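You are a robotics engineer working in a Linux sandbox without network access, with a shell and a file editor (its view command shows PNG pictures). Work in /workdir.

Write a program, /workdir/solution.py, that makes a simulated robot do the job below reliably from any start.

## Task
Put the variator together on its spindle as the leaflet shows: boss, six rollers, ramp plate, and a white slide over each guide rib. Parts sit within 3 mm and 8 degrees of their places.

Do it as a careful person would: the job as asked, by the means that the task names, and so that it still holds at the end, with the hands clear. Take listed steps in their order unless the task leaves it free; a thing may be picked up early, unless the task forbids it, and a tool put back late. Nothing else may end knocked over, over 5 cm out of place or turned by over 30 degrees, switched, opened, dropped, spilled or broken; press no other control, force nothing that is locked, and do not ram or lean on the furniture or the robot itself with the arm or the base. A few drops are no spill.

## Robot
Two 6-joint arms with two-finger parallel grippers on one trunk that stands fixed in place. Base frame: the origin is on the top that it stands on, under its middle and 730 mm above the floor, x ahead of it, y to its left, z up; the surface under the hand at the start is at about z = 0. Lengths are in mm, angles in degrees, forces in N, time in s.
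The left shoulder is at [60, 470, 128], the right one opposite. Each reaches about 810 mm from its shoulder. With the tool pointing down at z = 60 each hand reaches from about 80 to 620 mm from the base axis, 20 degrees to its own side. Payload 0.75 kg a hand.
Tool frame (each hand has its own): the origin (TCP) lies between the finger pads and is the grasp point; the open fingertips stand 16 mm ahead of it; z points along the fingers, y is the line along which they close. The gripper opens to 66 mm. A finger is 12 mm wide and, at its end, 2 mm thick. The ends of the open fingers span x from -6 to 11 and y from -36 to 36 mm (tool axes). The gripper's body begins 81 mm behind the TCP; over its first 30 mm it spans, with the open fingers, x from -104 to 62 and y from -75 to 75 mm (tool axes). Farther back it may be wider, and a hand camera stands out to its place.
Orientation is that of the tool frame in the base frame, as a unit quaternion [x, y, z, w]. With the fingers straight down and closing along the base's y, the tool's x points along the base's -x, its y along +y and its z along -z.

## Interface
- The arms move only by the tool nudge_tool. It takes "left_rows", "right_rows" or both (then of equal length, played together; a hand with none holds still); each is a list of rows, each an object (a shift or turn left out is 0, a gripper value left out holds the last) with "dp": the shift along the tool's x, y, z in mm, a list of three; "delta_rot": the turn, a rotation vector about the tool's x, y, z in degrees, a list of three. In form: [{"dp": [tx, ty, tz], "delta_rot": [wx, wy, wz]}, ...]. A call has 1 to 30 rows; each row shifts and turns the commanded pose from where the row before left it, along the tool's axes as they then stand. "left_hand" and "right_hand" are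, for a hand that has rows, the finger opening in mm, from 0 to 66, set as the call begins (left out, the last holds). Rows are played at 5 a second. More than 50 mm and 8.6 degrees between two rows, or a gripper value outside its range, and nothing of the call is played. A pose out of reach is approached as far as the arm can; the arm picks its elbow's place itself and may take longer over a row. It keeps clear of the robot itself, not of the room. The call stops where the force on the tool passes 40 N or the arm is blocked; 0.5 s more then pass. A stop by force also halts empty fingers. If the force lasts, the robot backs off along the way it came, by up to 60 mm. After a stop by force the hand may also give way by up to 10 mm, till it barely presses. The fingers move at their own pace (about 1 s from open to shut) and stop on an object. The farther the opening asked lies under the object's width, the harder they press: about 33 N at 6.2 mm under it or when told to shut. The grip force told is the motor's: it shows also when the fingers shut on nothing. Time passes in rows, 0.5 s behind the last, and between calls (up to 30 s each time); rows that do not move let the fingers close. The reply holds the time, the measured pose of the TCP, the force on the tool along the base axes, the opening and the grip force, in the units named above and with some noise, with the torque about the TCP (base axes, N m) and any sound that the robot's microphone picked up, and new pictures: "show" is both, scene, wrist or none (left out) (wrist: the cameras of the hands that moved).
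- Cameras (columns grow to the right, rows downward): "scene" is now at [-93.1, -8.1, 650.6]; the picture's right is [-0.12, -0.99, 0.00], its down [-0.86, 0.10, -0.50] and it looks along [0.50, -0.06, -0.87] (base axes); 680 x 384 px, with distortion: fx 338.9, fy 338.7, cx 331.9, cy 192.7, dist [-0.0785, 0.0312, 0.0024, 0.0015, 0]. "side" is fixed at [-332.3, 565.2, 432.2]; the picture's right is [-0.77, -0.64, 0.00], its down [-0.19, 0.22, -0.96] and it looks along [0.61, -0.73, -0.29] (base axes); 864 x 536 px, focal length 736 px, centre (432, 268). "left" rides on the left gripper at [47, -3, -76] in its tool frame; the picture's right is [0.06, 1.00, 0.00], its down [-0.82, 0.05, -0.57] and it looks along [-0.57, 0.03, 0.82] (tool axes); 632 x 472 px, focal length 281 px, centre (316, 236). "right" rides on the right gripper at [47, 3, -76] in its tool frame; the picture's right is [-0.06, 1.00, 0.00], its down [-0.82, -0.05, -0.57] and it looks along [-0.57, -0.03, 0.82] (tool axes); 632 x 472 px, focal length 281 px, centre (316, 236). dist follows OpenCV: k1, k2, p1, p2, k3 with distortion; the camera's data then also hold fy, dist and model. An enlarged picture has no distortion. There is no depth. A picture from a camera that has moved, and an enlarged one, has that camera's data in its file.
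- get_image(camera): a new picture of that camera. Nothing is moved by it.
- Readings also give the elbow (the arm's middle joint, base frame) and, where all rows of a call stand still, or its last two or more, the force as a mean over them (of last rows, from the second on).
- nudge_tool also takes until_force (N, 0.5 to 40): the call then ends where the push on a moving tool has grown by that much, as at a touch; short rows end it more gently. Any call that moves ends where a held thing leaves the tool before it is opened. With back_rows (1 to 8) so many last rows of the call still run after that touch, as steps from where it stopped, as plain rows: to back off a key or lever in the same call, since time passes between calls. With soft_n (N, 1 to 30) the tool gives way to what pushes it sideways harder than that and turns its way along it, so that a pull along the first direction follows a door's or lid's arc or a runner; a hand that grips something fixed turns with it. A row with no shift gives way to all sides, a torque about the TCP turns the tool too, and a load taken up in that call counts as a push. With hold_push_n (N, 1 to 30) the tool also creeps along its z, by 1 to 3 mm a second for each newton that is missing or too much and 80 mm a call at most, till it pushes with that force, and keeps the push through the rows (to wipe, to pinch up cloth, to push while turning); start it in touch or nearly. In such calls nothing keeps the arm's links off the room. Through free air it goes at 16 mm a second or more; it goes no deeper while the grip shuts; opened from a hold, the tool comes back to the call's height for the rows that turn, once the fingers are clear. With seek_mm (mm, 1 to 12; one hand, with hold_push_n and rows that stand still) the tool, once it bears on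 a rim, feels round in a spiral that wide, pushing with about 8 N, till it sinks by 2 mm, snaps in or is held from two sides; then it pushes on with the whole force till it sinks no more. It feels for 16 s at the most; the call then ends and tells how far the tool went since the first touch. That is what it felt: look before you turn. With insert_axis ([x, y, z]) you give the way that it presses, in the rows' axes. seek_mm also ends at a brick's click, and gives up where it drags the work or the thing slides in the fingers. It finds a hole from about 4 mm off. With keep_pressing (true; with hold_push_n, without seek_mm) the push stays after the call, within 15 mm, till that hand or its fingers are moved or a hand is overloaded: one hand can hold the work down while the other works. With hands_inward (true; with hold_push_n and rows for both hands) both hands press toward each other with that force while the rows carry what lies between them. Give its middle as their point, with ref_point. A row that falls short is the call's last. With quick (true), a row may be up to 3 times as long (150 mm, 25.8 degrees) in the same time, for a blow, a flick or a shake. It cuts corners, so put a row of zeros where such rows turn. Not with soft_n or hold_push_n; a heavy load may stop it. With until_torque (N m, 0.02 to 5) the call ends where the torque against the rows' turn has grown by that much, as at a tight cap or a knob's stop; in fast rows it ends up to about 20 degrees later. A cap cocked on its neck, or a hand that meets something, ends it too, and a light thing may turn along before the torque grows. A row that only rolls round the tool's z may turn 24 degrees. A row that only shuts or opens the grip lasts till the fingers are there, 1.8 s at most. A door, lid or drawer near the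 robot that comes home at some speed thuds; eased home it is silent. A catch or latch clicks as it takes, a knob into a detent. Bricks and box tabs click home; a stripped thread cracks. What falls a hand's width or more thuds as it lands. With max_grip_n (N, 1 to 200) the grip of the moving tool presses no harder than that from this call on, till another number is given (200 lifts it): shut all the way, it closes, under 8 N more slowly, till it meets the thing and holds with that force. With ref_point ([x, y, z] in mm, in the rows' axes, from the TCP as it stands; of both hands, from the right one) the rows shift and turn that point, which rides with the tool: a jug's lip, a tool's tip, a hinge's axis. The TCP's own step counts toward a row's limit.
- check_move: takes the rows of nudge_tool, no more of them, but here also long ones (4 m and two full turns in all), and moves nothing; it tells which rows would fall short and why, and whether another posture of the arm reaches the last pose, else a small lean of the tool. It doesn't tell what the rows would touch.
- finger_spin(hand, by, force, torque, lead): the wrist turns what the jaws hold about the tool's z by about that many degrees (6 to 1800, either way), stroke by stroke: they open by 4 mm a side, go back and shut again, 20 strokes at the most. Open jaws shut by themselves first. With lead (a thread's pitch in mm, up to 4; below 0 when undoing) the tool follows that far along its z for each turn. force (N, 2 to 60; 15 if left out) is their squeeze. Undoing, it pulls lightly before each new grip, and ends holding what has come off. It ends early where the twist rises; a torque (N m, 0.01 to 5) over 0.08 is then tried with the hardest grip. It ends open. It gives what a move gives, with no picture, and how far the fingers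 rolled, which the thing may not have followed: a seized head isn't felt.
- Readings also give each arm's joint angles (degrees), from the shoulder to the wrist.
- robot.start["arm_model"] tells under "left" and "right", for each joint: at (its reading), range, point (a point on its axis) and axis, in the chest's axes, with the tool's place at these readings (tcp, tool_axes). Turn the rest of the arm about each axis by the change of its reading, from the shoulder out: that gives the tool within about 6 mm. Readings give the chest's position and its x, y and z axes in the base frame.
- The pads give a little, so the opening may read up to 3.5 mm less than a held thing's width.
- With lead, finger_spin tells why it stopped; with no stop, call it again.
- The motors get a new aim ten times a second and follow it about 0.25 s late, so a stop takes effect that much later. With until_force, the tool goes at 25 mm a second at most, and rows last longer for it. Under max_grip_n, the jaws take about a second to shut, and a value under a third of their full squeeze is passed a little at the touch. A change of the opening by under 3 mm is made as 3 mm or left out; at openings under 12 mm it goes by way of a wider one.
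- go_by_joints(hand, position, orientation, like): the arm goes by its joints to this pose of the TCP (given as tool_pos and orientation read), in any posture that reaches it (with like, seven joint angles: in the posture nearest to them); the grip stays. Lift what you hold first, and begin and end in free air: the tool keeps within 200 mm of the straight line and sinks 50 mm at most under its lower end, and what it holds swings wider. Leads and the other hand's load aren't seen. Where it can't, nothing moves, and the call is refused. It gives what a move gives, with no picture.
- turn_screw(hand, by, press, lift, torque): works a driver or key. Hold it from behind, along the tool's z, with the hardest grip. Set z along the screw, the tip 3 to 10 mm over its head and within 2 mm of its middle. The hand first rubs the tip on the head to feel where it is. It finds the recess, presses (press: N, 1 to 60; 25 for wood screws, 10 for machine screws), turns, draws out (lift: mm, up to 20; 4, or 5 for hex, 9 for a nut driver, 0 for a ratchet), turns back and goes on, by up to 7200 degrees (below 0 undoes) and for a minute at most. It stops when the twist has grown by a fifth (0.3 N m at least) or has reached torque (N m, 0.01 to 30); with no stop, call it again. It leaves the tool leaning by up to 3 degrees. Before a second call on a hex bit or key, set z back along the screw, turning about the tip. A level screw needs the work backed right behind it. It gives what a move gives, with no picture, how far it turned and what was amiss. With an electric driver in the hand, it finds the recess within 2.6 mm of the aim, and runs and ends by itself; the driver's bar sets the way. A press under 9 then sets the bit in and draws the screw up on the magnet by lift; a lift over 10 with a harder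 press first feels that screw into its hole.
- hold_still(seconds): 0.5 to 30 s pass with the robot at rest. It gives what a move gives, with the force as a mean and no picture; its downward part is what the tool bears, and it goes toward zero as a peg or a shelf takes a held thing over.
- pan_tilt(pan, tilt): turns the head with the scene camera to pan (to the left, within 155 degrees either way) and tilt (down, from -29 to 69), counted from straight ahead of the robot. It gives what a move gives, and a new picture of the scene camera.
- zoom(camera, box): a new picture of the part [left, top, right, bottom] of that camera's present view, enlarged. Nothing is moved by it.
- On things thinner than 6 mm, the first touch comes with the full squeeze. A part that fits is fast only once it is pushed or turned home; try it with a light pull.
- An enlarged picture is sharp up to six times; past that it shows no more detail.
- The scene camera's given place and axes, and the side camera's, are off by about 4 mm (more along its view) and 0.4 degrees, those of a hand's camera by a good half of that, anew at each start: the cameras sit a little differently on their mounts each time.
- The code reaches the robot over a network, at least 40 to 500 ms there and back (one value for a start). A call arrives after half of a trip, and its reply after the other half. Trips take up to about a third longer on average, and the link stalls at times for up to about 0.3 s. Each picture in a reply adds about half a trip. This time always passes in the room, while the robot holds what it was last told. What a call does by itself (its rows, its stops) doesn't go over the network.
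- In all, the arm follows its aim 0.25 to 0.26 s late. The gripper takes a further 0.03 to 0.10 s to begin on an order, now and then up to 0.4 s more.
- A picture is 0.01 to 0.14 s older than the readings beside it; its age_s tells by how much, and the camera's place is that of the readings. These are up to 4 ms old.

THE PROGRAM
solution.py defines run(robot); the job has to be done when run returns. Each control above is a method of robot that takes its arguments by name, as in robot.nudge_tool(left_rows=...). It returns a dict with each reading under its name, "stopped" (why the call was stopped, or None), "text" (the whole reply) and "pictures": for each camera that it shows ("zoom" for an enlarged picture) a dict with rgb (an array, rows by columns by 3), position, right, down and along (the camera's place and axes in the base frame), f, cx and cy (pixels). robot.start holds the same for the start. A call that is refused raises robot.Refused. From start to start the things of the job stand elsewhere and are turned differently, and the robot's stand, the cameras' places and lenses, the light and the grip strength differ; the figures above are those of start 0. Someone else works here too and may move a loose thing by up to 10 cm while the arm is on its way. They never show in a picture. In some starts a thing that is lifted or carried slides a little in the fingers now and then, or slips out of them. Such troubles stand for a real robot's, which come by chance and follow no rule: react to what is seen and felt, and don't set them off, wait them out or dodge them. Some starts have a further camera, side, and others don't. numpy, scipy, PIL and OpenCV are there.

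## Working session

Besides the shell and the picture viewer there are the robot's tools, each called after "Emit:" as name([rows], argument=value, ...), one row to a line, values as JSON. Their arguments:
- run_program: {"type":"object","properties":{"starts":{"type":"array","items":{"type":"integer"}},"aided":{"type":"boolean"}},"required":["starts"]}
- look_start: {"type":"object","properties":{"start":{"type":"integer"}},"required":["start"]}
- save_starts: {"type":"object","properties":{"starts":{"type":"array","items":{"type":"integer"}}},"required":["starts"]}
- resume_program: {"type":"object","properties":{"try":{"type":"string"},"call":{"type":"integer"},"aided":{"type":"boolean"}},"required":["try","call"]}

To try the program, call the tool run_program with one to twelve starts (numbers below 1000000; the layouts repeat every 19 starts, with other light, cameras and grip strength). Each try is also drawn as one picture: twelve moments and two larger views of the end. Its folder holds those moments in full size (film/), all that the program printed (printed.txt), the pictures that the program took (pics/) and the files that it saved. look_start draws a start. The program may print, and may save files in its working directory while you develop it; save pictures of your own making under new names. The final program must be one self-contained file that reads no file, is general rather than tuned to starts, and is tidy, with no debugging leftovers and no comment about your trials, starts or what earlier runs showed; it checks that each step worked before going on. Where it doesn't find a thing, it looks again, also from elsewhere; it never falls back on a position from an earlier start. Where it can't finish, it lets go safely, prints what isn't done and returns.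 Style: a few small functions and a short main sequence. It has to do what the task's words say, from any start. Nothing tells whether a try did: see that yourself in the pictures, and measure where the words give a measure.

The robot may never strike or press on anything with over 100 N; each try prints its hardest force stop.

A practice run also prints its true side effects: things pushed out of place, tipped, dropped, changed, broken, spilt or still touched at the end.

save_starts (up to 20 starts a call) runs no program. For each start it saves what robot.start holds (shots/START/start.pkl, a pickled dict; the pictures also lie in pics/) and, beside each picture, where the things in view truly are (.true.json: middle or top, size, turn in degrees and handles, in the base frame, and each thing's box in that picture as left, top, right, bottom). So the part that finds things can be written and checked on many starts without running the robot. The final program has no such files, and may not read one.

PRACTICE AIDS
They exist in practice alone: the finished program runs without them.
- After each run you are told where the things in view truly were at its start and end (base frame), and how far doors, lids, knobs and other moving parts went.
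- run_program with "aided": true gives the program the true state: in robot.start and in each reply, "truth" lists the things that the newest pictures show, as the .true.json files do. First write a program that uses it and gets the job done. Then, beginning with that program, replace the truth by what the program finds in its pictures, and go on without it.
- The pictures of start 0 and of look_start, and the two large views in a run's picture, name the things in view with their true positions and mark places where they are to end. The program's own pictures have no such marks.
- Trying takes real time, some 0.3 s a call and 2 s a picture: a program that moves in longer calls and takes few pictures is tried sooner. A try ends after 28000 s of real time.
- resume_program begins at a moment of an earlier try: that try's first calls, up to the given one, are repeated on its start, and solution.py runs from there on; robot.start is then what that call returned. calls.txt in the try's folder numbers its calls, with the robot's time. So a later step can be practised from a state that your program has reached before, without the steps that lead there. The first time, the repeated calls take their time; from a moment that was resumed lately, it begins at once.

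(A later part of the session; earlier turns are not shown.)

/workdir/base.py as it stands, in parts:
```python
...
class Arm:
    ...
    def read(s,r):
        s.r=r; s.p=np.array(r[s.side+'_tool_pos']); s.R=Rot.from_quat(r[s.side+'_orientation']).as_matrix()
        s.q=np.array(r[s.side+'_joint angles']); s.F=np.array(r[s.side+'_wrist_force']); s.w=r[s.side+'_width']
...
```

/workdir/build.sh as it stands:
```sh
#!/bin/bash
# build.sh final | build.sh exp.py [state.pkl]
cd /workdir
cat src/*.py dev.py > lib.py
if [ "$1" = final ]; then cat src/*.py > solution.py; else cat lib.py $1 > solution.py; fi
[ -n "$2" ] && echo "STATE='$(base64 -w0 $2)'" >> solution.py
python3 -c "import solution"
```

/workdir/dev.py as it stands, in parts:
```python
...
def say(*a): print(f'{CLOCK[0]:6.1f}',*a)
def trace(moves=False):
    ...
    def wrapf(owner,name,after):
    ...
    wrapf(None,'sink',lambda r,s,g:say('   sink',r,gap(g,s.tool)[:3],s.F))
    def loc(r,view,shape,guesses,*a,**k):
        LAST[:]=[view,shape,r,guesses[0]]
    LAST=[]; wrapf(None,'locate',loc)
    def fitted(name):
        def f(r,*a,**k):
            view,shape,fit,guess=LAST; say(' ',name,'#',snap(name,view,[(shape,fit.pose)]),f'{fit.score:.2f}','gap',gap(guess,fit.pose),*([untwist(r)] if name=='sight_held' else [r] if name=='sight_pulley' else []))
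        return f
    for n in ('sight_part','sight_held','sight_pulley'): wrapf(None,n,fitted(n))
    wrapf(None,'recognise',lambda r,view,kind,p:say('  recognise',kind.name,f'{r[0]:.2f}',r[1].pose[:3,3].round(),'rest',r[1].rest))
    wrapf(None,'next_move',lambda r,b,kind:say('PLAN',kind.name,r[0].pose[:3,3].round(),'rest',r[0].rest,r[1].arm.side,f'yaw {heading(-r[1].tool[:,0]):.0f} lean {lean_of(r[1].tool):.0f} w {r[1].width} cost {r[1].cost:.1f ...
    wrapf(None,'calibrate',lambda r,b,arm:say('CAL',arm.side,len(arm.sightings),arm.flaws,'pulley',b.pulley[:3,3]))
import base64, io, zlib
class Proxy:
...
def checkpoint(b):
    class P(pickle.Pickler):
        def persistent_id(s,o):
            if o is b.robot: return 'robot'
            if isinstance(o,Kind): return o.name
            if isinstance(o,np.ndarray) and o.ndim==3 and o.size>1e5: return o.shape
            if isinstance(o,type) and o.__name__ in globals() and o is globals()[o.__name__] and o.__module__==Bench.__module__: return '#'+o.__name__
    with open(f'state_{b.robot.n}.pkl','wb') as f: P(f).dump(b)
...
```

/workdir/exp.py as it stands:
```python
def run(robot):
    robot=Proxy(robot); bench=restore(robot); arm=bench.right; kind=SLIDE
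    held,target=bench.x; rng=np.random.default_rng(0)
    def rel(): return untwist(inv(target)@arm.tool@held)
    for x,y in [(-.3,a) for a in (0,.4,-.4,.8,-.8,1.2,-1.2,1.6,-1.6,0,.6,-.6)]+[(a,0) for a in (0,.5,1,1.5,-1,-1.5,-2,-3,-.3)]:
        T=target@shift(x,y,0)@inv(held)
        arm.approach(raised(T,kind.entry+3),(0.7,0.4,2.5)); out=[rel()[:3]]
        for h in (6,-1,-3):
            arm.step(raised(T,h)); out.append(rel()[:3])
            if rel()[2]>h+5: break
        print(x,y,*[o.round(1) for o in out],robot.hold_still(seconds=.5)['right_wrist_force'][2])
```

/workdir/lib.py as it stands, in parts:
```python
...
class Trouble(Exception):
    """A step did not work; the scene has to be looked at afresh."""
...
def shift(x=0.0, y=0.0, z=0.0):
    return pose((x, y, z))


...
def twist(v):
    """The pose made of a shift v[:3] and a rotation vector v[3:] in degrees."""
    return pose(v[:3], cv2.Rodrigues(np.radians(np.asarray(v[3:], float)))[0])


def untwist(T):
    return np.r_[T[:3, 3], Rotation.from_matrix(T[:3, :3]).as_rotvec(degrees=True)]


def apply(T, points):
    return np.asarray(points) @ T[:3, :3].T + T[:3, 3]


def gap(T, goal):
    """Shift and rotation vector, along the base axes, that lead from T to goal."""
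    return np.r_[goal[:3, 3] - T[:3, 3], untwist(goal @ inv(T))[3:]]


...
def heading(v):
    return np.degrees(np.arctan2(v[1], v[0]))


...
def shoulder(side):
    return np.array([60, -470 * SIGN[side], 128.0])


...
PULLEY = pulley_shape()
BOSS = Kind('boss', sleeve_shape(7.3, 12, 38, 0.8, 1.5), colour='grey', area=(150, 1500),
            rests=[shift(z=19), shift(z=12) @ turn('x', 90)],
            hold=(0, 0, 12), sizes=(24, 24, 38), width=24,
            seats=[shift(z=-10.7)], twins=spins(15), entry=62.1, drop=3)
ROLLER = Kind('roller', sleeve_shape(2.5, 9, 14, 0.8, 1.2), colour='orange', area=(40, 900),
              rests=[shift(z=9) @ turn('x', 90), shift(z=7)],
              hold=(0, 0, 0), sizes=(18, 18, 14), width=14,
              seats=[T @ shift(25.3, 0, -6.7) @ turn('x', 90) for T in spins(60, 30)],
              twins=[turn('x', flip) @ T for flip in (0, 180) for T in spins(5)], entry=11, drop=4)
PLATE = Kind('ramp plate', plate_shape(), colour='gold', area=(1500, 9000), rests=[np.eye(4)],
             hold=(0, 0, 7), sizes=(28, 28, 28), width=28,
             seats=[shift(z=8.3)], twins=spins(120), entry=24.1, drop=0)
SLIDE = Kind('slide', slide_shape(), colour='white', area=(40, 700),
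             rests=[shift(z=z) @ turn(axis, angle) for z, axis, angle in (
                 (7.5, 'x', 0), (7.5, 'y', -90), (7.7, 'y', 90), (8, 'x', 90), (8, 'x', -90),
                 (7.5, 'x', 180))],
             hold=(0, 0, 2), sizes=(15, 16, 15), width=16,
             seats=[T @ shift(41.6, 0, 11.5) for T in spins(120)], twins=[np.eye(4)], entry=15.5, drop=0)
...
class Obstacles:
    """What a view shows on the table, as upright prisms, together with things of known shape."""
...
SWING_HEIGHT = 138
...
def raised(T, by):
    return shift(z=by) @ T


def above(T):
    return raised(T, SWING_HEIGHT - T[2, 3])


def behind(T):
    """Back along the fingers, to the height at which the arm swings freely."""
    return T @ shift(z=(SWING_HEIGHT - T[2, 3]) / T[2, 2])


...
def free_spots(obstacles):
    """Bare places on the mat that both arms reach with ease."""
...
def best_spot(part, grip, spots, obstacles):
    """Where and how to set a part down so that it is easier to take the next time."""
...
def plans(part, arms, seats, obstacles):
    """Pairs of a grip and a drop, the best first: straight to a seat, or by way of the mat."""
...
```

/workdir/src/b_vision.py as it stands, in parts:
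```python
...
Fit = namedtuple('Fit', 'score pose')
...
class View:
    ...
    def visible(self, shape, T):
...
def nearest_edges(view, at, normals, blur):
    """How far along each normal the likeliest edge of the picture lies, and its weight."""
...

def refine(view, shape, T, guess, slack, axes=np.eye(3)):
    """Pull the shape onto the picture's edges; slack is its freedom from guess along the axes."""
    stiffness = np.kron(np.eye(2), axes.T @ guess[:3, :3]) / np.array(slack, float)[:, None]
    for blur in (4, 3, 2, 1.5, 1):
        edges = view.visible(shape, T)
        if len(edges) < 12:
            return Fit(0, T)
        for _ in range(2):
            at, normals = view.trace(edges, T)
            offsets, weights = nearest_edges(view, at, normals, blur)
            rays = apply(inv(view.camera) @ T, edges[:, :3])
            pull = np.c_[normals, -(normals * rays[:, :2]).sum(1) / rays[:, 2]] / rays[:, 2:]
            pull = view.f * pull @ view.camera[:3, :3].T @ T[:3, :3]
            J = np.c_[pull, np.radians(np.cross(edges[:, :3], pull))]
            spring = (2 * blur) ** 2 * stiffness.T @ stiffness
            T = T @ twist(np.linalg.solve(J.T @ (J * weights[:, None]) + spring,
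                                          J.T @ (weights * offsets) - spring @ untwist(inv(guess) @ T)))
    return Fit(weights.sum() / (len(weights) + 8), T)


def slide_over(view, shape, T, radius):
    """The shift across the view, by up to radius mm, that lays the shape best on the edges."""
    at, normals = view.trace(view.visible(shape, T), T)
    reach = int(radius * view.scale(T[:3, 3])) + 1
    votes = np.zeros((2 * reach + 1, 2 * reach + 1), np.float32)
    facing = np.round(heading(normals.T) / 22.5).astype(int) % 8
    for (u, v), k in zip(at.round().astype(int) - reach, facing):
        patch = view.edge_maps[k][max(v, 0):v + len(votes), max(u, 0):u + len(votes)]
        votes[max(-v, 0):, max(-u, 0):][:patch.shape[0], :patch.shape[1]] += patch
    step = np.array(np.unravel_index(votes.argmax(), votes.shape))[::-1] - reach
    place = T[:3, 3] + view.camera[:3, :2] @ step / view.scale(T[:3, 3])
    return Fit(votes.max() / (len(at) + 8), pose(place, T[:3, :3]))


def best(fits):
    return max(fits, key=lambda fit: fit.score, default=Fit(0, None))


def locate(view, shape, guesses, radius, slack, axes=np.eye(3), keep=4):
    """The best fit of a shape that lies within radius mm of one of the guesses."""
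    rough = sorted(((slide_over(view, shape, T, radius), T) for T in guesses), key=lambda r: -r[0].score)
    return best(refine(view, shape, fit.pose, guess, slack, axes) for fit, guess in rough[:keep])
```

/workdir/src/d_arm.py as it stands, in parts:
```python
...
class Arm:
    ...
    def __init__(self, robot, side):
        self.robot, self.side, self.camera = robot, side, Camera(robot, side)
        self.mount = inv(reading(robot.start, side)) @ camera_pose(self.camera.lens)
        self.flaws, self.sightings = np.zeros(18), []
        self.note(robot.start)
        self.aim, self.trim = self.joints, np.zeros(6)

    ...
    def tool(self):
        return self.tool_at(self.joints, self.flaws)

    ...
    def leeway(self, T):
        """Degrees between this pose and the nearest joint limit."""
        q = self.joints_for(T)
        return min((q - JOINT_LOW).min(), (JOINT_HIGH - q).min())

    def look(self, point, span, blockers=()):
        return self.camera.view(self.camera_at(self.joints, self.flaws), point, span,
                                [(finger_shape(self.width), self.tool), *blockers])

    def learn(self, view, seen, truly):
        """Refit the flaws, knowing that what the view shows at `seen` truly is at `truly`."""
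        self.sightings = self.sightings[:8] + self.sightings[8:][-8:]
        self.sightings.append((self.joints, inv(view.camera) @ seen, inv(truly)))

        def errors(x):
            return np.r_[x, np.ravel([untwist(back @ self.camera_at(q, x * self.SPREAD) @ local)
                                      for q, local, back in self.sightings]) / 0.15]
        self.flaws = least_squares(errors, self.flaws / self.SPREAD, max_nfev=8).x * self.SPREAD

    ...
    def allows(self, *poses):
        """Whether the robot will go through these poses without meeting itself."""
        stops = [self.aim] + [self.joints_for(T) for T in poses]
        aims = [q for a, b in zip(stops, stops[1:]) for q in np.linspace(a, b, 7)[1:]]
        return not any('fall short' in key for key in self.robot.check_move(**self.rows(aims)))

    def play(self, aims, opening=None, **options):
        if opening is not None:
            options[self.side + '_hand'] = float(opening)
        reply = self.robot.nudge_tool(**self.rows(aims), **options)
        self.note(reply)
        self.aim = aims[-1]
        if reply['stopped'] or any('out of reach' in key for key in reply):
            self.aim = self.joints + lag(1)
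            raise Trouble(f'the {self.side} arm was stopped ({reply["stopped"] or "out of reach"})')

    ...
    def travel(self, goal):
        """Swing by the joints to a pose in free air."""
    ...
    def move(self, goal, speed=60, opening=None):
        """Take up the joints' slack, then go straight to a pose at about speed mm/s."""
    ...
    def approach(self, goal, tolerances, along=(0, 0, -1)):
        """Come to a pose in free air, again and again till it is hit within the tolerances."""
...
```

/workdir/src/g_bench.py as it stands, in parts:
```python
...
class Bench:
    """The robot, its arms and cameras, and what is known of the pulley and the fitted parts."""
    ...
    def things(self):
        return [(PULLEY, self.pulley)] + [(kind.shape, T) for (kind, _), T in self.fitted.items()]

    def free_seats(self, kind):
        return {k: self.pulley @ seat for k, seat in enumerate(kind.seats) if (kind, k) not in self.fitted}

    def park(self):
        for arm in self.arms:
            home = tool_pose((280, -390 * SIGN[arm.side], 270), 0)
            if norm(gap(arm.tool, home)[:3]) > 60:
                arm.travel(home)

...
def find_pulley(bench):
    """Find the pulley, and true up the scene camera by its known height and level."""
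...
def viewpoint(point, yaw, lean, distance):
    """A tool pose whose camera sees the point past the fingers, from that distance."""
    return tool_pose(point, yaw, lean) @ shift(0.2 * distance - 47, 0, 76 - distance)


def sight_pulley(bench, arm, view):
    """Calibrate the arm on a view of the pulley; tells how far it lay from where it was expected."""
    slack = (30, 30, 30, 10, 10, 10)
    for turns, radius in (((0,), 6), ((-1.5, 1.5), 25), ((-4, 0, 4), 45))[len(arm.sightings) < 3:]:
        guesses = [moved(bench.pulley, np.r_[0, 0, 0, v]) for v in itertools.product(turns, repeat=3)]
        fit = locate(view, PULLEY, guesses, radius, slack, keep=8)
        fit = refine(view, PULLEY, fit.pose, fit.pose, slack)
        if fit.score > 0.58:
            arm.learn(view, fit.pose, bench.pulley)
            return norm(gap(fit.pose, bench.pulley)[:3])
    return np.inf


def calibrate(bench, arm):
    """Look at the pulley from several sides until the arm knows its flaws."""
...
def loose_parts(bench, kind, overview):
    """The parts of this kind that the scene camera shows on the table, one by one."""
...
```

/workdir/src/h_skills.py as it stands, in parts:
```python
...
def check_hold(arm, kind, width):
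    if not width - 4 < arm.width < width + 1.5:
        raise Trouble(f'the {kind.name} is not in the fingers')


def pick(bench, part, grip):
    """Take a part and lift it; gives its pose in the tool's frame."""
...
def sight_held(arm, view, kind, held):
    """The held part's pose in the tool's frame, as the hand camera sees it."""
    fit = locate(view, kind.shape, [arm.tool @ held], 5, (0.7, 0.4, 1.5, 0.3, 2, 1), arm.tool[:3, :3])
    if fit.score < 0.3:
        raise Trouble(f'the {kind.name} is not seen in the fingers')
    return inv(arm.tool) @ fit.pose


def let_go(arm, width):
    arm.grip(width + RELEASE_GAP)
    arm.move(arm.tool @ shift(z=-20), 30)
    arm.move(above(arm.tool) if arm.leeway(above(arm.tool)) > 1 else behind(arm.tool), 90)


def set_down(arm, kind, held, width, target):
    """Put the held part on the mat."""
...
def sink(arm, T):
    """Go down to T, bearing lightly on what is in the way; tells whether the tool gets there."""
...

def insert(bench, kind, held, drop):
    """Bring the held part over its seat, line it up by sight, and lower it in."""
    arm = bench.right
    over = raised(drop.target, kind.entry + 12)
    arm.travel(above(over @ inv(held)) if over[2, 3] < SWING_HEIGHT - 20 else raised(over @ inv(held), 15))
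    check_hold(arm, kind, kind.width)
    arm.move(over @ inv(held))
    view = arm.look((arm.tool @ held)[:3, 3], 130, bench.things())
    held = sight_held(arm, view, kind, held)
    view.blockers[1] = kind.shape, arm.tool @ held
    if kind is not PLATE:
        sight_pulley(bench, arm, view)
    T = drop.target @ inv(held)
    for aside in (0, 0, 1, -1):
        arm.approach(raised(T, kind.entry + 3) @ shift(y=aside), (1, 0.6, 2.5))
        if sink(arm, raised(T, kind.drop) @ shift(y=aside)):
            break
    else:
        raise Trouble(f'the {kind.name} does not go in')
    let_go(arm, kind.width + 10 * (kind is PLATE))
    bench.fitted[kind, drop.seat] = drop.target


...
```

View /workdir/v/m.png

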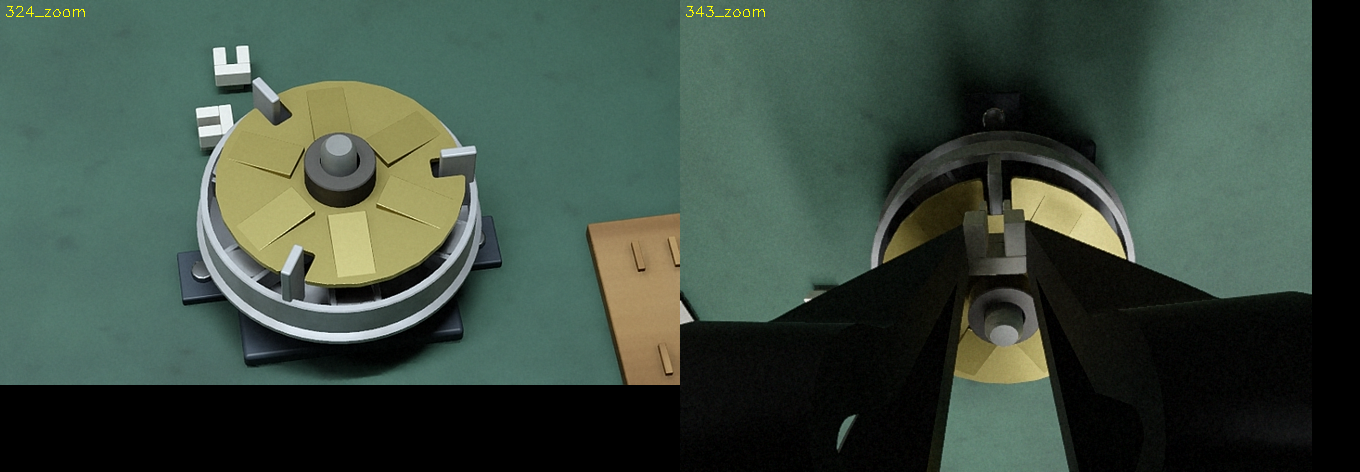

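```bash
cd /workdir; cp -r src src_old; python3 - <<'E'
import re
p='src/b_vision.py'; s=open(p).read()
a=s.index('def refine('); b=s.index('def slide_over')
s=s[:a]+'''def edge_pull(view, edges, T, blur):
    """How a twist of T moves each edge point across its edge, how far it should, and how surely."""
    at, normals = view.trace(edges, T)
    rays = apply(inv(view.camera) @ T, edges[:, :3])
    pull = np.c_[normals, -(normals * rays[:, :2]).sum(1) / rays[:, 2]] / rays[:, 2:]
    pull = view.f * pull @ view.camera[:3, :3].T @ T[:3, :3]
    return np.c_[pull, np.radians(np.cross(edges[:, :3], pull))], *nearest_edges(view, at, normals, blur)


def refine(views, shape, T, guess, slack, axes=np.eye(3)):
    """Pull the shape onto the pictures' edges; slack is its freedom from guess along the axes."""
    stiffness = np.kron(np.eye(2), axes.T @ guess[:3, :3]) / np.array(slack, float)[:, None]
    for blur in (4, 3, 2, 1.5, 1):
        shown = [(view, edges) for view in views if len(edges := view.visible(shape, T)) >= 12]
        if not shown:
            return Fit(0, T)
        for _ in range(2):
            J, offsets, weights = map(np.concatenate, zip(*(edge_pull(*pair, T, blur) for pair in shown)))
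            spring = (2 * blur) ** 2 * stiffness.T @ stiffness
            T = T @ twist(np.linalg.solve(J.T @ (J * weights[:, None]) + spring,
                                          J.T @ (weights * offsets) - spring @ untwist(inv(guess) @ T)))
    return Fit(weights.sum() / (len(weights) + 8), T)


'''+s[b:]
s=s.replace("best(refine(view, shape, fit.pose","best(refine([view], shape, fit.pose")
open(p,'w').write(s)
p='src/g_bench.py'; s=open(p).read()
s=s.replace("refine(view, PULLEY","refine([view], PULLEY")
s=s.replace('''    """Calibrate the arm on a view of the pulley; tells how far it lay from where it was expected."""''','''    """Calibrate the arm on a view of the pulley."""''')
s=s.replace('''            arm.learn(view, fit.pose, bench.pulley)
            return norm(gap(fit.pose, bench.pulley)[:3])
    return np.inf
''','''            return arm.learn(view, fit.pose, bench.pulley)
''')
open(p,'w').write(s)
p='src/d_arm.py'; s=open(p).read()
s=s.replace("        self.sightings = self.sightings[:8] + self.sightings[8:][-8:]\n","")
open(p,'w').write(s)

p='src/h_skills.py'; s=open(p).read()
a=s.index('def insert(')
s=s[:a]+'''def pulley_error(bench, view):
    """The small shift by which the view shows the pulley off its known place."""
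    fit = locate(view, PULLEY, [bench.pulley], 2, (0.3, 0.3, 0.1, 0.05, 0.05, 0.1))
    return fit.pose @ inv(bench.pulley) if fit.score > 0.4 else np.eye(4)


def insert(bench, kind, held, drop):
    """Bring the held part over its seat, line it up by sight, and lower it in."""
    arm = bench.right
    over = raised(drop.target, kind.entry + 12)
    arm.travel(above(over @ inv(held)) if over[2, 3] < SWING_HEIGHT - 20 else raised(over @ inv(held), 15))
    for aside in (0, 0, 1, -1):
        check_hold(arm, kind, kind.width)
        arm.move(over @ inv(held))
        view = arm.look((arm.tool @ held)[:3, 3], 130, bench.things())
        held = sight_held(arm, view, kind, held)
        view.blockers[1] = kind.shape, arm.tool @ held
        T = pulley_error(bench, view) @ drop.target @ inv(held) @ shift(y=aside)
        arm.approach(raised(T, kind.entry + 3), (1, 0.6, 2.5))
        check_hold(arm, kind, kind.width)
        if sink(arm, raised(T, kind.drop)):
            let_go(arm, kind.width + 10 * (kind is PLATE))
            bench.fitted[kind, drop.seat] = drop.target
            return
    raise Trouble(f'the {kind.name} does not go in')


def next_move(bench, kind):
    """The best way to bring one more part of this kind on."""
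    overview, options = bench.overview(), []
    for part in loose_parts(bench, kind, overview):
        obstacles = Obstacles(overview, bench.things(), [(kind.shape, part.pose)])
        for cost, grip, drop in plans(part, bench.arms, bench.free_seats(kind), obstacles)[:6]:
            if grip.arm.allows(behind(grip.tool), grip.tool):
                options.append((cost, part, grip, drop, obstacles))
                break
        if options and (options[-1][0] < 25 or len(kind.seats) == 1):
            break
    if not options:
        bench.decoys = []
        raise Trouble(f'no {kind.name} is seen that can be taken')
    return min(options, key=lambda option: option[0])[1:]


def back_off(arm):
    """Up and out of whatever the fingers are in."""
    if arm.tool[2, 3] < SWING_HEIGHT - 10:
        arm.move(above(arm.tool) if arm.leeway(above(arm.tool)) > 1 else behind(arm.tool), 90)


def advance(bench, kind):
    """Take one part to its seat, or to a place from where it can be."""
    part, grip, drop, obstacles = next_move(bench, kind)
    arm, held = grip.arm, inv(grip.tool) @ part.pose
    if not arm.sightings:
        return calibrate(bench, arm)
    try:
        held = pick(bench, part, grip)
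        if drop.seat is None:
            set_down(arm, kind, held, grip.width, drop.target)
        else:
            insert(bench, kind, held, drop)
    except Trouble:
        back_off(arm)
        if arm.shut and arm.width > 5:
            spot = best_spot(part, grip, list(free_spots(obstacles)), obstacles)
            set_down(arm, kind, held, arm.width + 1, spot.target)
        raise
'''
s=s.replace('''    arm.move(above(arm.tool) if arm.leeway(above(arm.tool)) > 1 else behind(arm.tool), 90)


def set_down''','''    back_off(arm)


def set_down''')
open(p,'w').write(s)
p='src/d_arm.py'; s=open(p).read()
s=s.replace("self.aim, self.trim = self.joints, np.zeros(6)","self.aim, self.trim, self.shut = self.joints, np.zeros(6), False")
s=s.replace("            options[self.side + '_hand'] = float(opening)\n","            options[self.side + '_hand'], self.shut = float(opening), opening == 0\n")
open(p,'w').write(s)
open('src/i_main.py','w').write('''

# ------------------------------------------------------------------ checking

def close_views(bench):
    """The pulley as the right hand's camera sees it from two sides."""
    arm, views = bench.right, []
    outward = heading(bench.pulley[:3, 3] - shoulder(arm.side))
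    for yaw, lean in ((100, 0), (-100, 0)):
        arm.travel(viewpoint(bench.pulley[:3, 3], outward + yaw, lean, 190))
        arm.grip(66)
        view = arm.look(bench.pulley[:3, 3], 150, bench.things())
        view.camera = inv(pulley_error(bench, view)) @ view.camera
        views.append(view)
    return views


def inspect(bench, kind):
    views = close_views(bench)
    for k, seat in enumerate(kind.seats):
        seat = bench.pulley @ seat
        for view in views:
            view.blockers[1:] = [(PULLEY, bench.pulley)] + [(other.shape, T) for (other, n), T in bench.fitted.items() if (other, n) != (kind, k)]
        fit = refine(views, kind.shape, seat, seat, (3, 3, 3, 5, 5, 5))
        say('  inspect', kind.name, k, f'{fit.score:.2f}', untwist(inv(seat) @ fit.pose))


def run(robot):
    bench = Bench(robot)
    find_pulley(bench)
    calibrate(bench, bench.right)
    for kind in (BOSS, ROLLER, PLATE, SLIDE):
        troubles = 0
        for _ in range(5 * len(kind.seats) + 3):
            if bench.free_seats(kind) and troubles < 4:
                try:
                    advance(bench, kind)
                except Trouble as trouble:
                    troubles += 1
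        inspect(bench, kind)
        if bench.free_seats(kind):
            break
    bench.park()
''')
open('exp.py','w').write('''_run=run
def run(robot):
    trace(); robot=Proxy(robot)
    try: _run(robot)
    finally: print(('.'*100+'\\n')*16)
''')
p='dev.py'; s=open(p).read()
s=s.replace("for n in ('sight_part','sight_held','sight_pulley')","for n in ('sight_part','sight_held','sight_pulley','pulley_error')").replace(" else [r] if name=='sight_pulley' else []"," else []")
s=s.replace("    wrapf(None,'calibrate'","    wrapf(None,'advance',lambda r,b,kind:checkpoint(b))\n    wrapf(None,'calibrate'")
open(p,'w').write(s)
E
./build.sh exp.py
```

```text
(no output)
```

Emit:
run_program(starts=[2,4,6])

```text
start 2: the program ran to its end; ended at 710 s after 422 calls; force stops 0; side effects: none; picture: runs/029_start2/film.png
truly, at the start (base frame, mm): variator boss middle [374.0, -209.0, 19.0], turned 41.0 degrees; ramp plate middle [174.0, -210.0, 7.0], turned -173.0 degrees; roller weight middle [264.0, -23.0, 9.0], turned 132.0 degrees; roller weight middle [232.0, 56.0, 9.0], turned 81.0 degrees; roller weight middle [428.0, -70.0, 9.0], turned 94.0 degrees; roller weight middle [432.0, -153.0, 9.0], turned 136.0 degrees; roller weight middle [425.0, -20.0, 9.0], turned -75.0 degrees; roller weight middle [390.0, -281.0, 9.0], turned 129.0 degrees; plate slide middle [439.0, 28.0, 8.0], turned -155.0 degrees; plate slide middle [367.0, 57.0, 8.0], turned -116.0 degrees; plate slide middle [330.0, 58.0, 8.0], turned -40.0 degrees; new float middle [272.0, 135.0, 11.0], turned -90.0 degrees; roller holder middle [292.0, -245.0, 5.0], turned -90.0 degrees; cracked float middle [427.0, 230.0, 11.0], turned -90.0 degrees; leaflet middle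 [614.0, -214.0, 133.0], turned -89.0 degrees; bowl nut middle [327.0, 365.0, 7.0], turned -90.0 degrees
truly, at the end (base frame, mm): variator boss middle [337.0, -70.0, 39.0], turned 40.0 degrees; ramp plate middle [337.0, -70.0, 65.0], turned 30.0 degrees; roller weight middle [350.0, -47.0, 43.0], turned -119.0 degrees; roller weight middle [325.0, -48.0, 43.0], turned -60.0 degrees; roller weight middle [324.0, -92.0, 43.0], turned -120.0 degrees; roller weight middle [363.0, -70.0, 43.0], turned -180.0 degrees; roller weight middle [311.0, -70.0, 43.0], turned -179.0 degrees; roller weight middle [350.0, -91.0, 43.0], turned 120.0 degrees; plate slide middle [372.0, -49.0, 62.0], turned 30.0 degrees; plate slide middle [301.0, -50.0, 62.0], turned 150.0 degrees; plate slide middle [337.0, -111.0, 62.0], turned -90.0 degrees; float bowl middle [282.0, 430.0, 22.0], turned -90.0 degrees; jet baffle middle [267.0, 360.0, 5.0], turned -90.0 degrees; bowl nut middle [327.0, 365.0, 7.0], turned -90.0 degrees; scrap tray middle [412.0, 370.0, 12.0], turned -90.0 degrees; roller holder middle [292.0, -245.0, 5.0], turned -90.0 degrees

 651.5 PLAN slide [156.  35.   8.] rest 0 right yaw 119 lean 0 w 16 cost 1.2 -> seat 0 [369. -50.  61.] lean 0 cost 4.0
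 658.9   sight_part # 50 0.68 gap [-0.26  0.39 -1.93 -0.01 -0.57  0.54]
 670.7    approach True [ 0.44 -0.31  0.12]
 679.6   sight_held # 51 0.58 gap [ 0.13  0.06  0.14 -0.3   0.54 -0.25] [   2.62    0.02   17.75    0.38 -179.39    0.01]
 679.6   pulley_error # 52 0.72 gap [ 0.28 -0.09  0.    0.   -0.   -0.01]
 685.7    approach True [-0.2  -0.37  1.87]
 690.3    sink True [0.19 0.52 2.9 ] [-2.3 -2.7 13.7]
 701.6   pulley_error # 53 0.73 gap [ 0.14  0.16 -0.01  0.   -0.   -0.03]
 707.1   pulley_error # 54 0.72 gap [-0.04 -0.44  0.04 -0.    0.01  0.01]
 707.1   inspect slide 0 0.66 [-0.31  0.25  0.26 -0.1  -2.   -0.48]
 707.1   inspect slide 1 0.65 [-0.33  0.13 -0.67 -0.15 -0.46 -0.  ]
 707.1   inspect slide 2 0.64 [-0.5   0.17  0.02  2.04 -0.71  0.94]
....................................................................................................
....................................................................................................
....................................................................................................
....................................................................................................
....................................................................................................
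....................................................................................................
....................................................................................................
....................................................................................................
....................................................................................................
....................................................................................................
....................................................................................................
....................................................................................................
....................................................................................................
....................................................................................................
....................................................................................................
....................................................................................................

start 4: the program ran to its end; ended at 309 s after 206 calls; force stops 0; side effects: none; picture: runs/029_start4/film.png
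truly, at the start (base frame, mm): variator boss middle [226.0, 56.0, 19.0], turned 77.0 degrees; ramp plate middle [419.0, -219.0, 7.0], turned -9.0 degrees; roller weight middle [261.0, -20.0, 9.0], turned -49.0 degrees; roller weight middle [445.0, 6.0, 9.0], turned 50.0 degrees; roller weight middle [422.0, -115.0, 9.0], turned 135.0 degrees; roller weight middle [383.0, -140.0, 9.0], turned 178.0 degrees; roller weight middle [450.0, -49.0, 9.0], turned -17.0 degrees; roller weight middle [162.0, -374.0, 9.0], turned -105.0 degrees; plate slide middle [159.0, -52.0, 8.0], turned -19.0 degrees; plate slide middle [154.0, -116.0, 8.0], turned -130.0 degrees; plate slide middle [377.0, 143.0, 8.0], turned 7.0 degrees; new float middle [272.0, 135.0, 11.0], turned -90.0 degrees; roller holder middle [292.0, -245.0, 5.0], turned -90.0 degrees; cracked float middle [427.0, 230.0, 11.0], turned -90.0 degrees; bowl nut middle [327.0, 365.0, 7.0], turned -90.0 degrees; leaflet middle [619.0, -245.0, 133.0], turned -90.0 degrees
truly, at the end (base frame, mm): variator boss middle [337.0, -70.0, 39.0], turned -161.0 degrees; ramp plate middle [419.0, -219.0, 7.0], turned -9.0 degrees; roller weight middle [363.0, -70.0, 43.0], turned 179.0 degrees; roller weight middle [324.0, -48.0, 43.0], turned -62.0 degrees; roller weight middle [422.0, -115.0, 9.0], turned 135.0 degrees; roller weight middle [383.0, -140.0, 9.0], turned 178.0 degrees; roller weight middle [350.0, -48.0, 43.0], turned 60.0 degrees; roller weight middle [162.0, -374.0, 9.0], turned -105.0 degrees; plate slide middle [159.0, -52.0, 8.0], turned -19.0 degrees; plate slide middle [154.0, -116.0, 8.0], turned -130.0 degrees; plate slide middle [377.0, 143.0, 8.0], turned 7.0 degrees; float bowl middle [282.0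, 430.0, 22.0], turned -90.0 degrees; jet baffle middle [267.0, 360.0, 5.0], turned -90.0 degrees; bowl nut middle [327.0, 365.0, 7.0], turned -90.0 degrees; scrap tray middle [412.0, 370.0, 12.0], turned -90.0 degrees; roller holder middle [292.0, -245.0, 5.0], turned -90.0 degrees
 [ 159. -371.    9.] rest 0
 294.4 PLAN roller [ 159. -371.    9.] rest 0 right yaw 72 lean -10 w 14 cost 3.5 -> seat 4 [345. -88.  43.] lean 15 cost 8.0
 297.3   !! advance the right arm was stopped (stopped (right hand): the arm was blocked (upper arm on something outside); the commanded pose is now the measured one)
 301.3   pulley_error # 27 0.78 gap [ 0.22 -0.    0.02 -0.    0.    0.07]
 306.5   pulley_error # 28 0.78 gap [ 0.15  0.3   0.06  0.   -0.01 -0.04]
 306.5   inspect roller 0 0.62 [-0.24 -0.27  0.09 -0.31 -0.15  0.  ]
 306.5   inspect roller 1 0.57 [ 0.25  0.23  0.02 -2.54 -1.64  0.  ]
 306.5   inspect roller 2 0.29 [ 0.11  0.23 -0.12  1.95 -3.92  0.01]
 306.5   inspect roller 3 0.33 [ 0.35 -1.69  0.1  -0.59  2.37 -0.  ]
 306.5   inspect roller 4 0.34 [ 0.27  0.31  0.28  0.48 -0.69 -0.  ]
 306.5   inspect roller 5 0.54 [ 0.18  0.13  0.04  0.21 -0.81  0.  ]
....................................................................................................
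....................................................................................................
....................................................................................................
....................................................................................................
....................................................................................................
....................................................................................................
....................................................................................................
....................................................................................................
....................................................................................................
....................................................................................................
....................................................................................................
....................................................................................................
....................................................................................................
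....................................................................................................
....................................................................................................
....................................................................................................

start 6: the program ran to its end; ended at 279 s after 189 calls; force stops 0; side effects: none; picture: runs/029_start6/film.png
truly, at the start (base frame, mm): variator boss middle [139.0, -248.0, 19.0], turned -97.0 degrees; ramp plate middle [371.0, -290.0, 7.0], turned 11.0 degrees; roller weight middle [131.0, -308.0, 9.0], turned -127.0 degrees; roller weight middle [358.0, 98.0, 9.0], turned 132.0 degrees; roller weight middle [327.0, -152.0, 9.0], turned 35.0 degrees; roller weight middle [325.0, 55.0, 9.0], turned 70.0 degrees; roller weight middle [161.0, -119.0, 9.0], turned -51.0 degrees; roller weight middle [347.0, 3.0, 9.0], turned 50.0 degrees; plate slide middle [276.0, 40.0, 8.0], turned 176.0 degrees; plate slide middle [311.0, 192.0, 8.0], turned -161.0 degrees; plate slide middle [372.0, -124.0, 8.0], turned -46.0 degrees; rocker carrier middle [345.0, 532.0, 21.0], turned -90.0 degrees; scrap tray middle [362.0, 370.0, 12.0], turned -90.0 degrees; float bowl middle [232.0, 430.0, 22.0], turned -90.0 degrees; bowl nut middle [277.0, 365.0, 7.0], turned -90.0 degrees; jet baffle middle [217.0, 360.0, 5.0], turned -90.0 degrees
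truly, at the end (base frame, mm): variator boss middle [287.0, -70.0, 39.0], turned 128.0 degrees; ramp plate middle [371.0, -290.0, 7.0], turned 11.0 degrees; roller weight middle [131.0, -308.0, 9.0], turned -127.0 degrees; roller weight middle [358.0, 98.0, 9.0], turned 132.0 degrees; roller weight middle [262.0, -70.0, 43.0], turned -178.0 degrees; roller weight middle [300.0, -48.0, 43.0], turned 60.0 degrees; roller weight middle [275.0, -48.0, 43.0], turned 120.0 degrees; roller weight middle [313.0, -70.0, 43.0], turned 180.0 degrees; plate slide middle [276.0, 40.0, 8.0], turned 176.0 degrees; plate slide middle [311.0, 192.0, 8.0], turned -161.0 degrees; plate slide middle [372.0, -124.0, 8.0], turned -46.0 degrees; float bowl middle [232.0, 430.0, 22.0], turned -90.0 degrees; bowl nut middle [277.0, 365.0, 7.0], turned -90.0 degrees; jet baffle middle [217.0, 360.0, 5.0], turned -90.0 degrees; scrap tray middle [362.0, 370.0, 12.0], turned -90.0 degrees; rocker carrier middle [345.0, 532.0, 21.0], turned -90.0 degrees
66 [ 130. -315.    9.] rest 0
 264.8 PLAN roller [ 130. -315.    9.] rest 0 right yaw 54 lean 0 w 14 cost 2.5 -> seat 4 [300. -99.  43.] lean 15 cost 7.9
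 267.6   !! advance the right arm was stopped (stopped (right hand): the arm was blocked (upper arm on something outside); the commanded pose is now the measured one)
 271.8   pulley_error # 23 0.77 gap [ 0.26  0.17 -0.04  0.01  0.    0.05]
 276.9   pulley_error # 24 0.76 gap [-0.09 -0.14 -0.03 -0.01 -0.01  0.01]
 276.9   inspect roller 0 0.64 [ 0.28 -0.12  0.08 -0.59  0.53  0.  ]
 276.9   inspect roller 1 0.56 [-0.46  0.18  0.38 -2.43 -2.24 -0.  ]
 276.9   inspect roller 2 0.59 [-0.44  0.15  0.35  0.43  0.83 -0.  ]
 276.9   inspect roller 3 0.31 [ 0.07 -1.35  0.27 -1.26  0.75  0.  ]
 276.9   inspect roller 4 0.41 [-0.09 -2.82 -0.5  -3.24  0.55  0.  ]
 276.9   inspect roller 5 0.57 [ 0.14  0.34  0.06  3.64 -0.4   0.01]
....................................................................................................
....................................................................................................
....................................................................................................
....................................................................................................
....................................................................................................
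....................................................................................................
....................................................................................................
....................................................................................................
....................................................................................................
....................................................................................................
....................................................................................................
....................................................................................................
....................................................................................................
....................................................................................................
....................................................................................................
....................................................................................................
```

```bash
cd /workdir; grep -E "PLAN|!!" runs/029_start4/printed.txt | cut -c1-200; grep -E "PLAN|!!" runs/029_start6/printed.txt | cut -c1-200; tail -14 runs/029_start6/calls.txt | cut -c1-260; grep -E "PLAN|!!|inspect|sink" runs/029_start2/printed.txt | cut -c1-160
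```

```text
  29.2 PLAN boss [220.  59.  19.] rest 0 left yaw 165 lean 0 w 24 cost 0.7 -> seat None [185.  35.  19.] lean 0 cost 0.7
  60.1 PLAN boss [220.  59.  19.] rest 0 left yaw 45 lean 0 w 24 cost 0.7 -> seat None [185.  35.  19.] lean 0 cost 0.7
  95.0 PLAN boss [185.  37.  19.] rest 0 right yaw -60 lean 0 w 24 cost 1.0 -> seat 0 [332. -66.  39.] lean 0 cost 6.6
 152.4 PLAN roller [256. -16.   9.] rest 0 right yaw -52 lean 0 w 14 cost 1.0 -> seat 5 [358. -66.  43.] lean -15 cost 7.7
 190.4 PLAN roller [444. -44.   9.] rest 0 right yaw 162 lean -10 w 14 cost 3.1 -> seat 0 [345. -44.  43.] lean 15 cost 7.7
 196.9   !! sight_part the roller is not where it was
 202.2 PLAN roller [397.  50.   9.] rest 0 right yaw -82 lean -20 w 14 cost 3.7 -> seat 0 [345. -44.  43.] lean 15 cost 7.7
 250.1 PLAN roller [440.  11.   9.] rest 0 right yaw 49 lean 10 w 14 cost 4.3 -> seat 1 [319. -44.  43.] lean -15 cost 7.7
 286.1 PLAN roller [ 159. -371.    9.] rest 0 right yaw 72 lean -10 w 14 cost 3.5 -> seat 4 [345. -88.  43.] lean 15 cost 8.0
 289.0   !! advance the right arm was stopped (stopped (right hand): the arm was blocked (upper arm on something outside); the commanded pose is now the measured one)
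 290.2 PLAN roller [ 159. -371.    9.] rest 0 right yaw 72 lean -10 w 14 cost 3.5 -> seat 4 [345. -88.  43.] lean 15 cost 8.0
 293.1   !! advance the right arm was stopped (stopped (right hand): the arm was blocked (upper arm on something outside); the commanded pose is now the measured one)
 294.4 PLAN roller [ 159. -371.    9.] rest 0 right yaw 72 lean -10 w 14 cost 3.5 -> seat 4 [345. -88.  43.] lean 15 cost 8.0
 297.3   !! advance the right arm was stopped (stopped (right hand): the arm was blocked (upper arm on something outside); the commanded pose is now the measured one)
  28.8 PLAN boss [ 138. -255.   19.] rest 0 right yaw 75 lean 0 w 24 cost 1.2 -> seat 0 [287. -77.  39.] lean 0 cost 6.5
  78.2 PLAN roller [ 161. -127.    9.] rest 0 right yaw 128 lean 0 w 14 cost 0.9 -> seat 1 [275. -55.  43.] lean -15 cost 7.6
 125.7 PLAN roller [ 327. -160.    9.] rest 0 right yaw 35 lean 0 w 14 cost 2.0 -> seat 5 [313. -77.  43.] lean -15 cost 7.6
 131.1   !! sight_part the roller is not where it was
 135.1 PLAN roller [347.  -5.   9.] rest 0 right yaw 48 lean 0 w 14 cost 3.0 -> seat 5 [313. -77.  43.] lean -15 cost 7.6
 172.4 PLAN roller [325.  47.   9.] rest 0 right yaw 71 lean 10 w 14 cost 2.5 -> seat 0 [300. -56.  43.] lean 15 cost 7.8
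 219.2 PLAN roller [ 387. -218.    9.] rest 0 right yaw 48 lean 0 w 14 cost 0.8 -> seat 2 [262. -77.  43.] lean 15 cost 7.9
 257.4 PLAN roller [ 130. -315.    9.] rest 0 right yaw 53 lean 0 w 14 cost 2.5 -> seat 4 [300. -99.  43.] lean 15 cost 7.9
 260.0   !! advance the right arm was stopped (stopped (right hand): the arm was blocked (upper arm on something outside); the commanded pose is now the measured one)
 261.1 PLAN roller [ 130. -315.    9.] rest 0 right yaw 54 lean 0 w 14 cost 2.5 -> seat 4 [300. -99.  43.] lean 15 cost 7.9
 263.6   !! advance the right arm was stopped (stopped (right hand): the arm was blocked (upper arm on something outside); the commanded pose is now the measured one)
 264.8 PLAN roller [ 130. -315.    9.] rest 0 right yaw 54 lean 0 w 14 cost 2.5 -> seat 4 [300. -99.  43.] lean 15 cost 7.9
 267.6   !! advance the right arm was stopped (stopped (right hand): the arm was blocked (upper arm on something outside); the commanded pose is now the measured one)
176 262.2 s check_move
177 263.6 s go_by_joints
178 264.8 s go_by_joints
179 265.0 s zoom
180 265.3 s zoom
181 266.0 s check_move
182 267.6 s go_by_joints
183 269.9 s go_by_joints
184 271.8 s nudge_tool
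185 272.0 s zoom
186 275.6 s go_by_joints
187 276.9 s nudge_tool
188 277.0 s zoom
189 279.3 s go_by_joints
  31.4 PLAN boss [ 369. -210.   19.] rest 0 right yaw -75 lean 0 w 24 cost 0.7 -> seat 0 [333. -71.  39.] lean 0 cost 6.6
  72.8    sink True [-0.29  0.47  1.91] [-0.6 -0.6 15.3]
  91.0   inspect boss 0 0.59 [-0.14 -0.58 -0.03 -0.63  0.7   0.  ]
  93.5 PLAN roller [260. -23.   9.] rest 0 right yaw -51 lean 0 w 14 cost 1.2 -> seat 0 [345. -49.  43.] lean 15 cost 7.7
 126.6    sink True [1.   1.11 1.89] [-1.4 -0.9 12.2]
 134.8 PLAN roller [ 428. -154.    9.] rest 0 right yaw 135 lean 0 w 14 cost 1.0 -> seat 5 [358. -71.  43.] lean -15 cost 7.7
 173.1    sink True [0.36 0.1  1.48] [-4.8 -6.3  9.3]
 181.4 PLAN roller [228.  55.   9.] rest 0 right yaw 83 lean 10 w 14 cost 2.1 -> seat 1 [320. -49.  43.] lean -15 cost 7.7
 217.6    sink True [0.36 0.19 1.15] [-0.5 -1.1 10.1]
 225.1 PLAN roller [ 385. -282.    9.] rest 0 right yaw -52 lean 0 w 14 cost 0.8 -> seat 4 [345. -93.  43.] lean 15 cost 8.0
 253.5    sink True [-0.08 -0.45  0.01] [-1.   0.2  7.5]
 261.1 PLAN roller [421. -20.   9.] rest 0 right yaw -75 lean -10 w 14 cost 3.4 -> seat 2 [307. -71.  43.] lean 15 cost 8.1
 298.3    sink True [-0.46  0.17  1.41] [-1.  -2.9  9. ]
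 307.5 PLAN roller [423. -71.   9.] rest 0 right yaw -176 lean 0 w 18 cost 1.7 -> seat None [140. -55.   9.] lean 0 cost 0.8
 338.8    sink True [-0.21 -0.37 -0.1 ] [-0.2  2.4  2.6]
 347.1 PLAN roller [140. -55.   9.] rest 0 right yaw 62 lean 0 w 14 cost 0.8 -> seat 3 [320. -93.  43.] lean -10 cost 8.8
 375.2    sink True [-0.01 -0.57  0.94] [0.8 1.  8.5]
 391.2   inspect roller 0 0.55 [ 1.06 -0.52  0.02 -0.61  0.96  0.  ]
 391.2   inspect roller 1 0.46 [-0.54 -0.3   0.39  0.73 -0.91  0.  ]
 391.2   inspect roller 2 0.50 [ 0.6   0.21  0.48 -1.73  1.43  0.01]
 391.2   inspect roller 3 0.52 [ 0.57  0.68  0.21  1.44  0.25 -0.01]
 391.2   inspect roller 4 0.56 [-0.66  0.05 -0.55  0.93 -1.26  0.  ]
 391.2   inspect roller 5 0.48 [ 0.18  0.17 -0.3   0.4  -0.58  0.  ]
 393.9 PLAN ramp plate [ 169. -211.    0.] rest 0 right yaw 90 lean 0 w 28 cost 1.2 -> seat 0 [333. -71.  58.] lean 0 cost 1.1
 425.0    sink True [-0.   -0.05  0.53] [1.4 0.9 0.4]
 441.4   inspect ramp plate 0 0.63 [-0.04  0.39  0.1   1.27  0.41  0.07]
 444.0 PLAN slide [326.  57.   8.] rest 0 left yaw 49 lean 0 w 15 cost 1.0 -> seat None [170.  35.   8.] lean 0 cost 0.8
 472.5 PLAN slide [326.  57.   8.] rest 0 left yaw 50 lean 0 w 15 cost 1.0 -> seat None [170.  35.   8.] lean 0 cost 0.8
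 501.7    sink True [ 0.3  -0.33 -0.29] [-0.3 -2.1  6.4]
 510.1 PLAN slide [170.  35.   8.] rest 0 right yaw 120 lean 0 w 16 cost 1.2 -> seat 2 [ 333. -112.   61.] lean 0 cost 3.6
 539.7    sink True [-0.16  0.11 -0.27] [0.8 0.6 3.2]
 546.8 PLAN slide [363.  56.   8.] rest 0 right yaw 64 lean 10 w 16 cost 4.0 -> seat 1 [297. -50.  61.] lean 10 cost 6.1
 599.5    sink True [ 0.07 -0.2  -2.33] [-0.7  0.7  6.6]
 606.8 PLAN slide [434.  27.   8.] rest 0 left yaw -66 lean 10 w 15 cost 2.4 -> seat None [155.  35.   8.] lean 10 cost 1.7
 643.1    sink True [0.56 0.35 1.49] [0.7 2.  9.7]
 651.5 PLAN slide [156.  35.   8.] rest 0 right yaw 119 lean 0 w 16 cost 1.2 -> seat 0 [369. -50.  61.] lean 0 cost 4.0
 690.3    sink True [0.19 0.52 2.9 ] [-2.3 -2.7 13.7]
 707.1   inspect slide 0 0.66 [-0.31  0.25  0.26 -0.1  -2.   -0.48]
 707.1   inspect slide 1 0.65 [-0.33  0.13 -0.67 -0.15 -0.46 -0.  ]
 707.1   inspect slide 2 0.64 [-0.5   0.17  0.02  2.04 -0.71  0.94]
```

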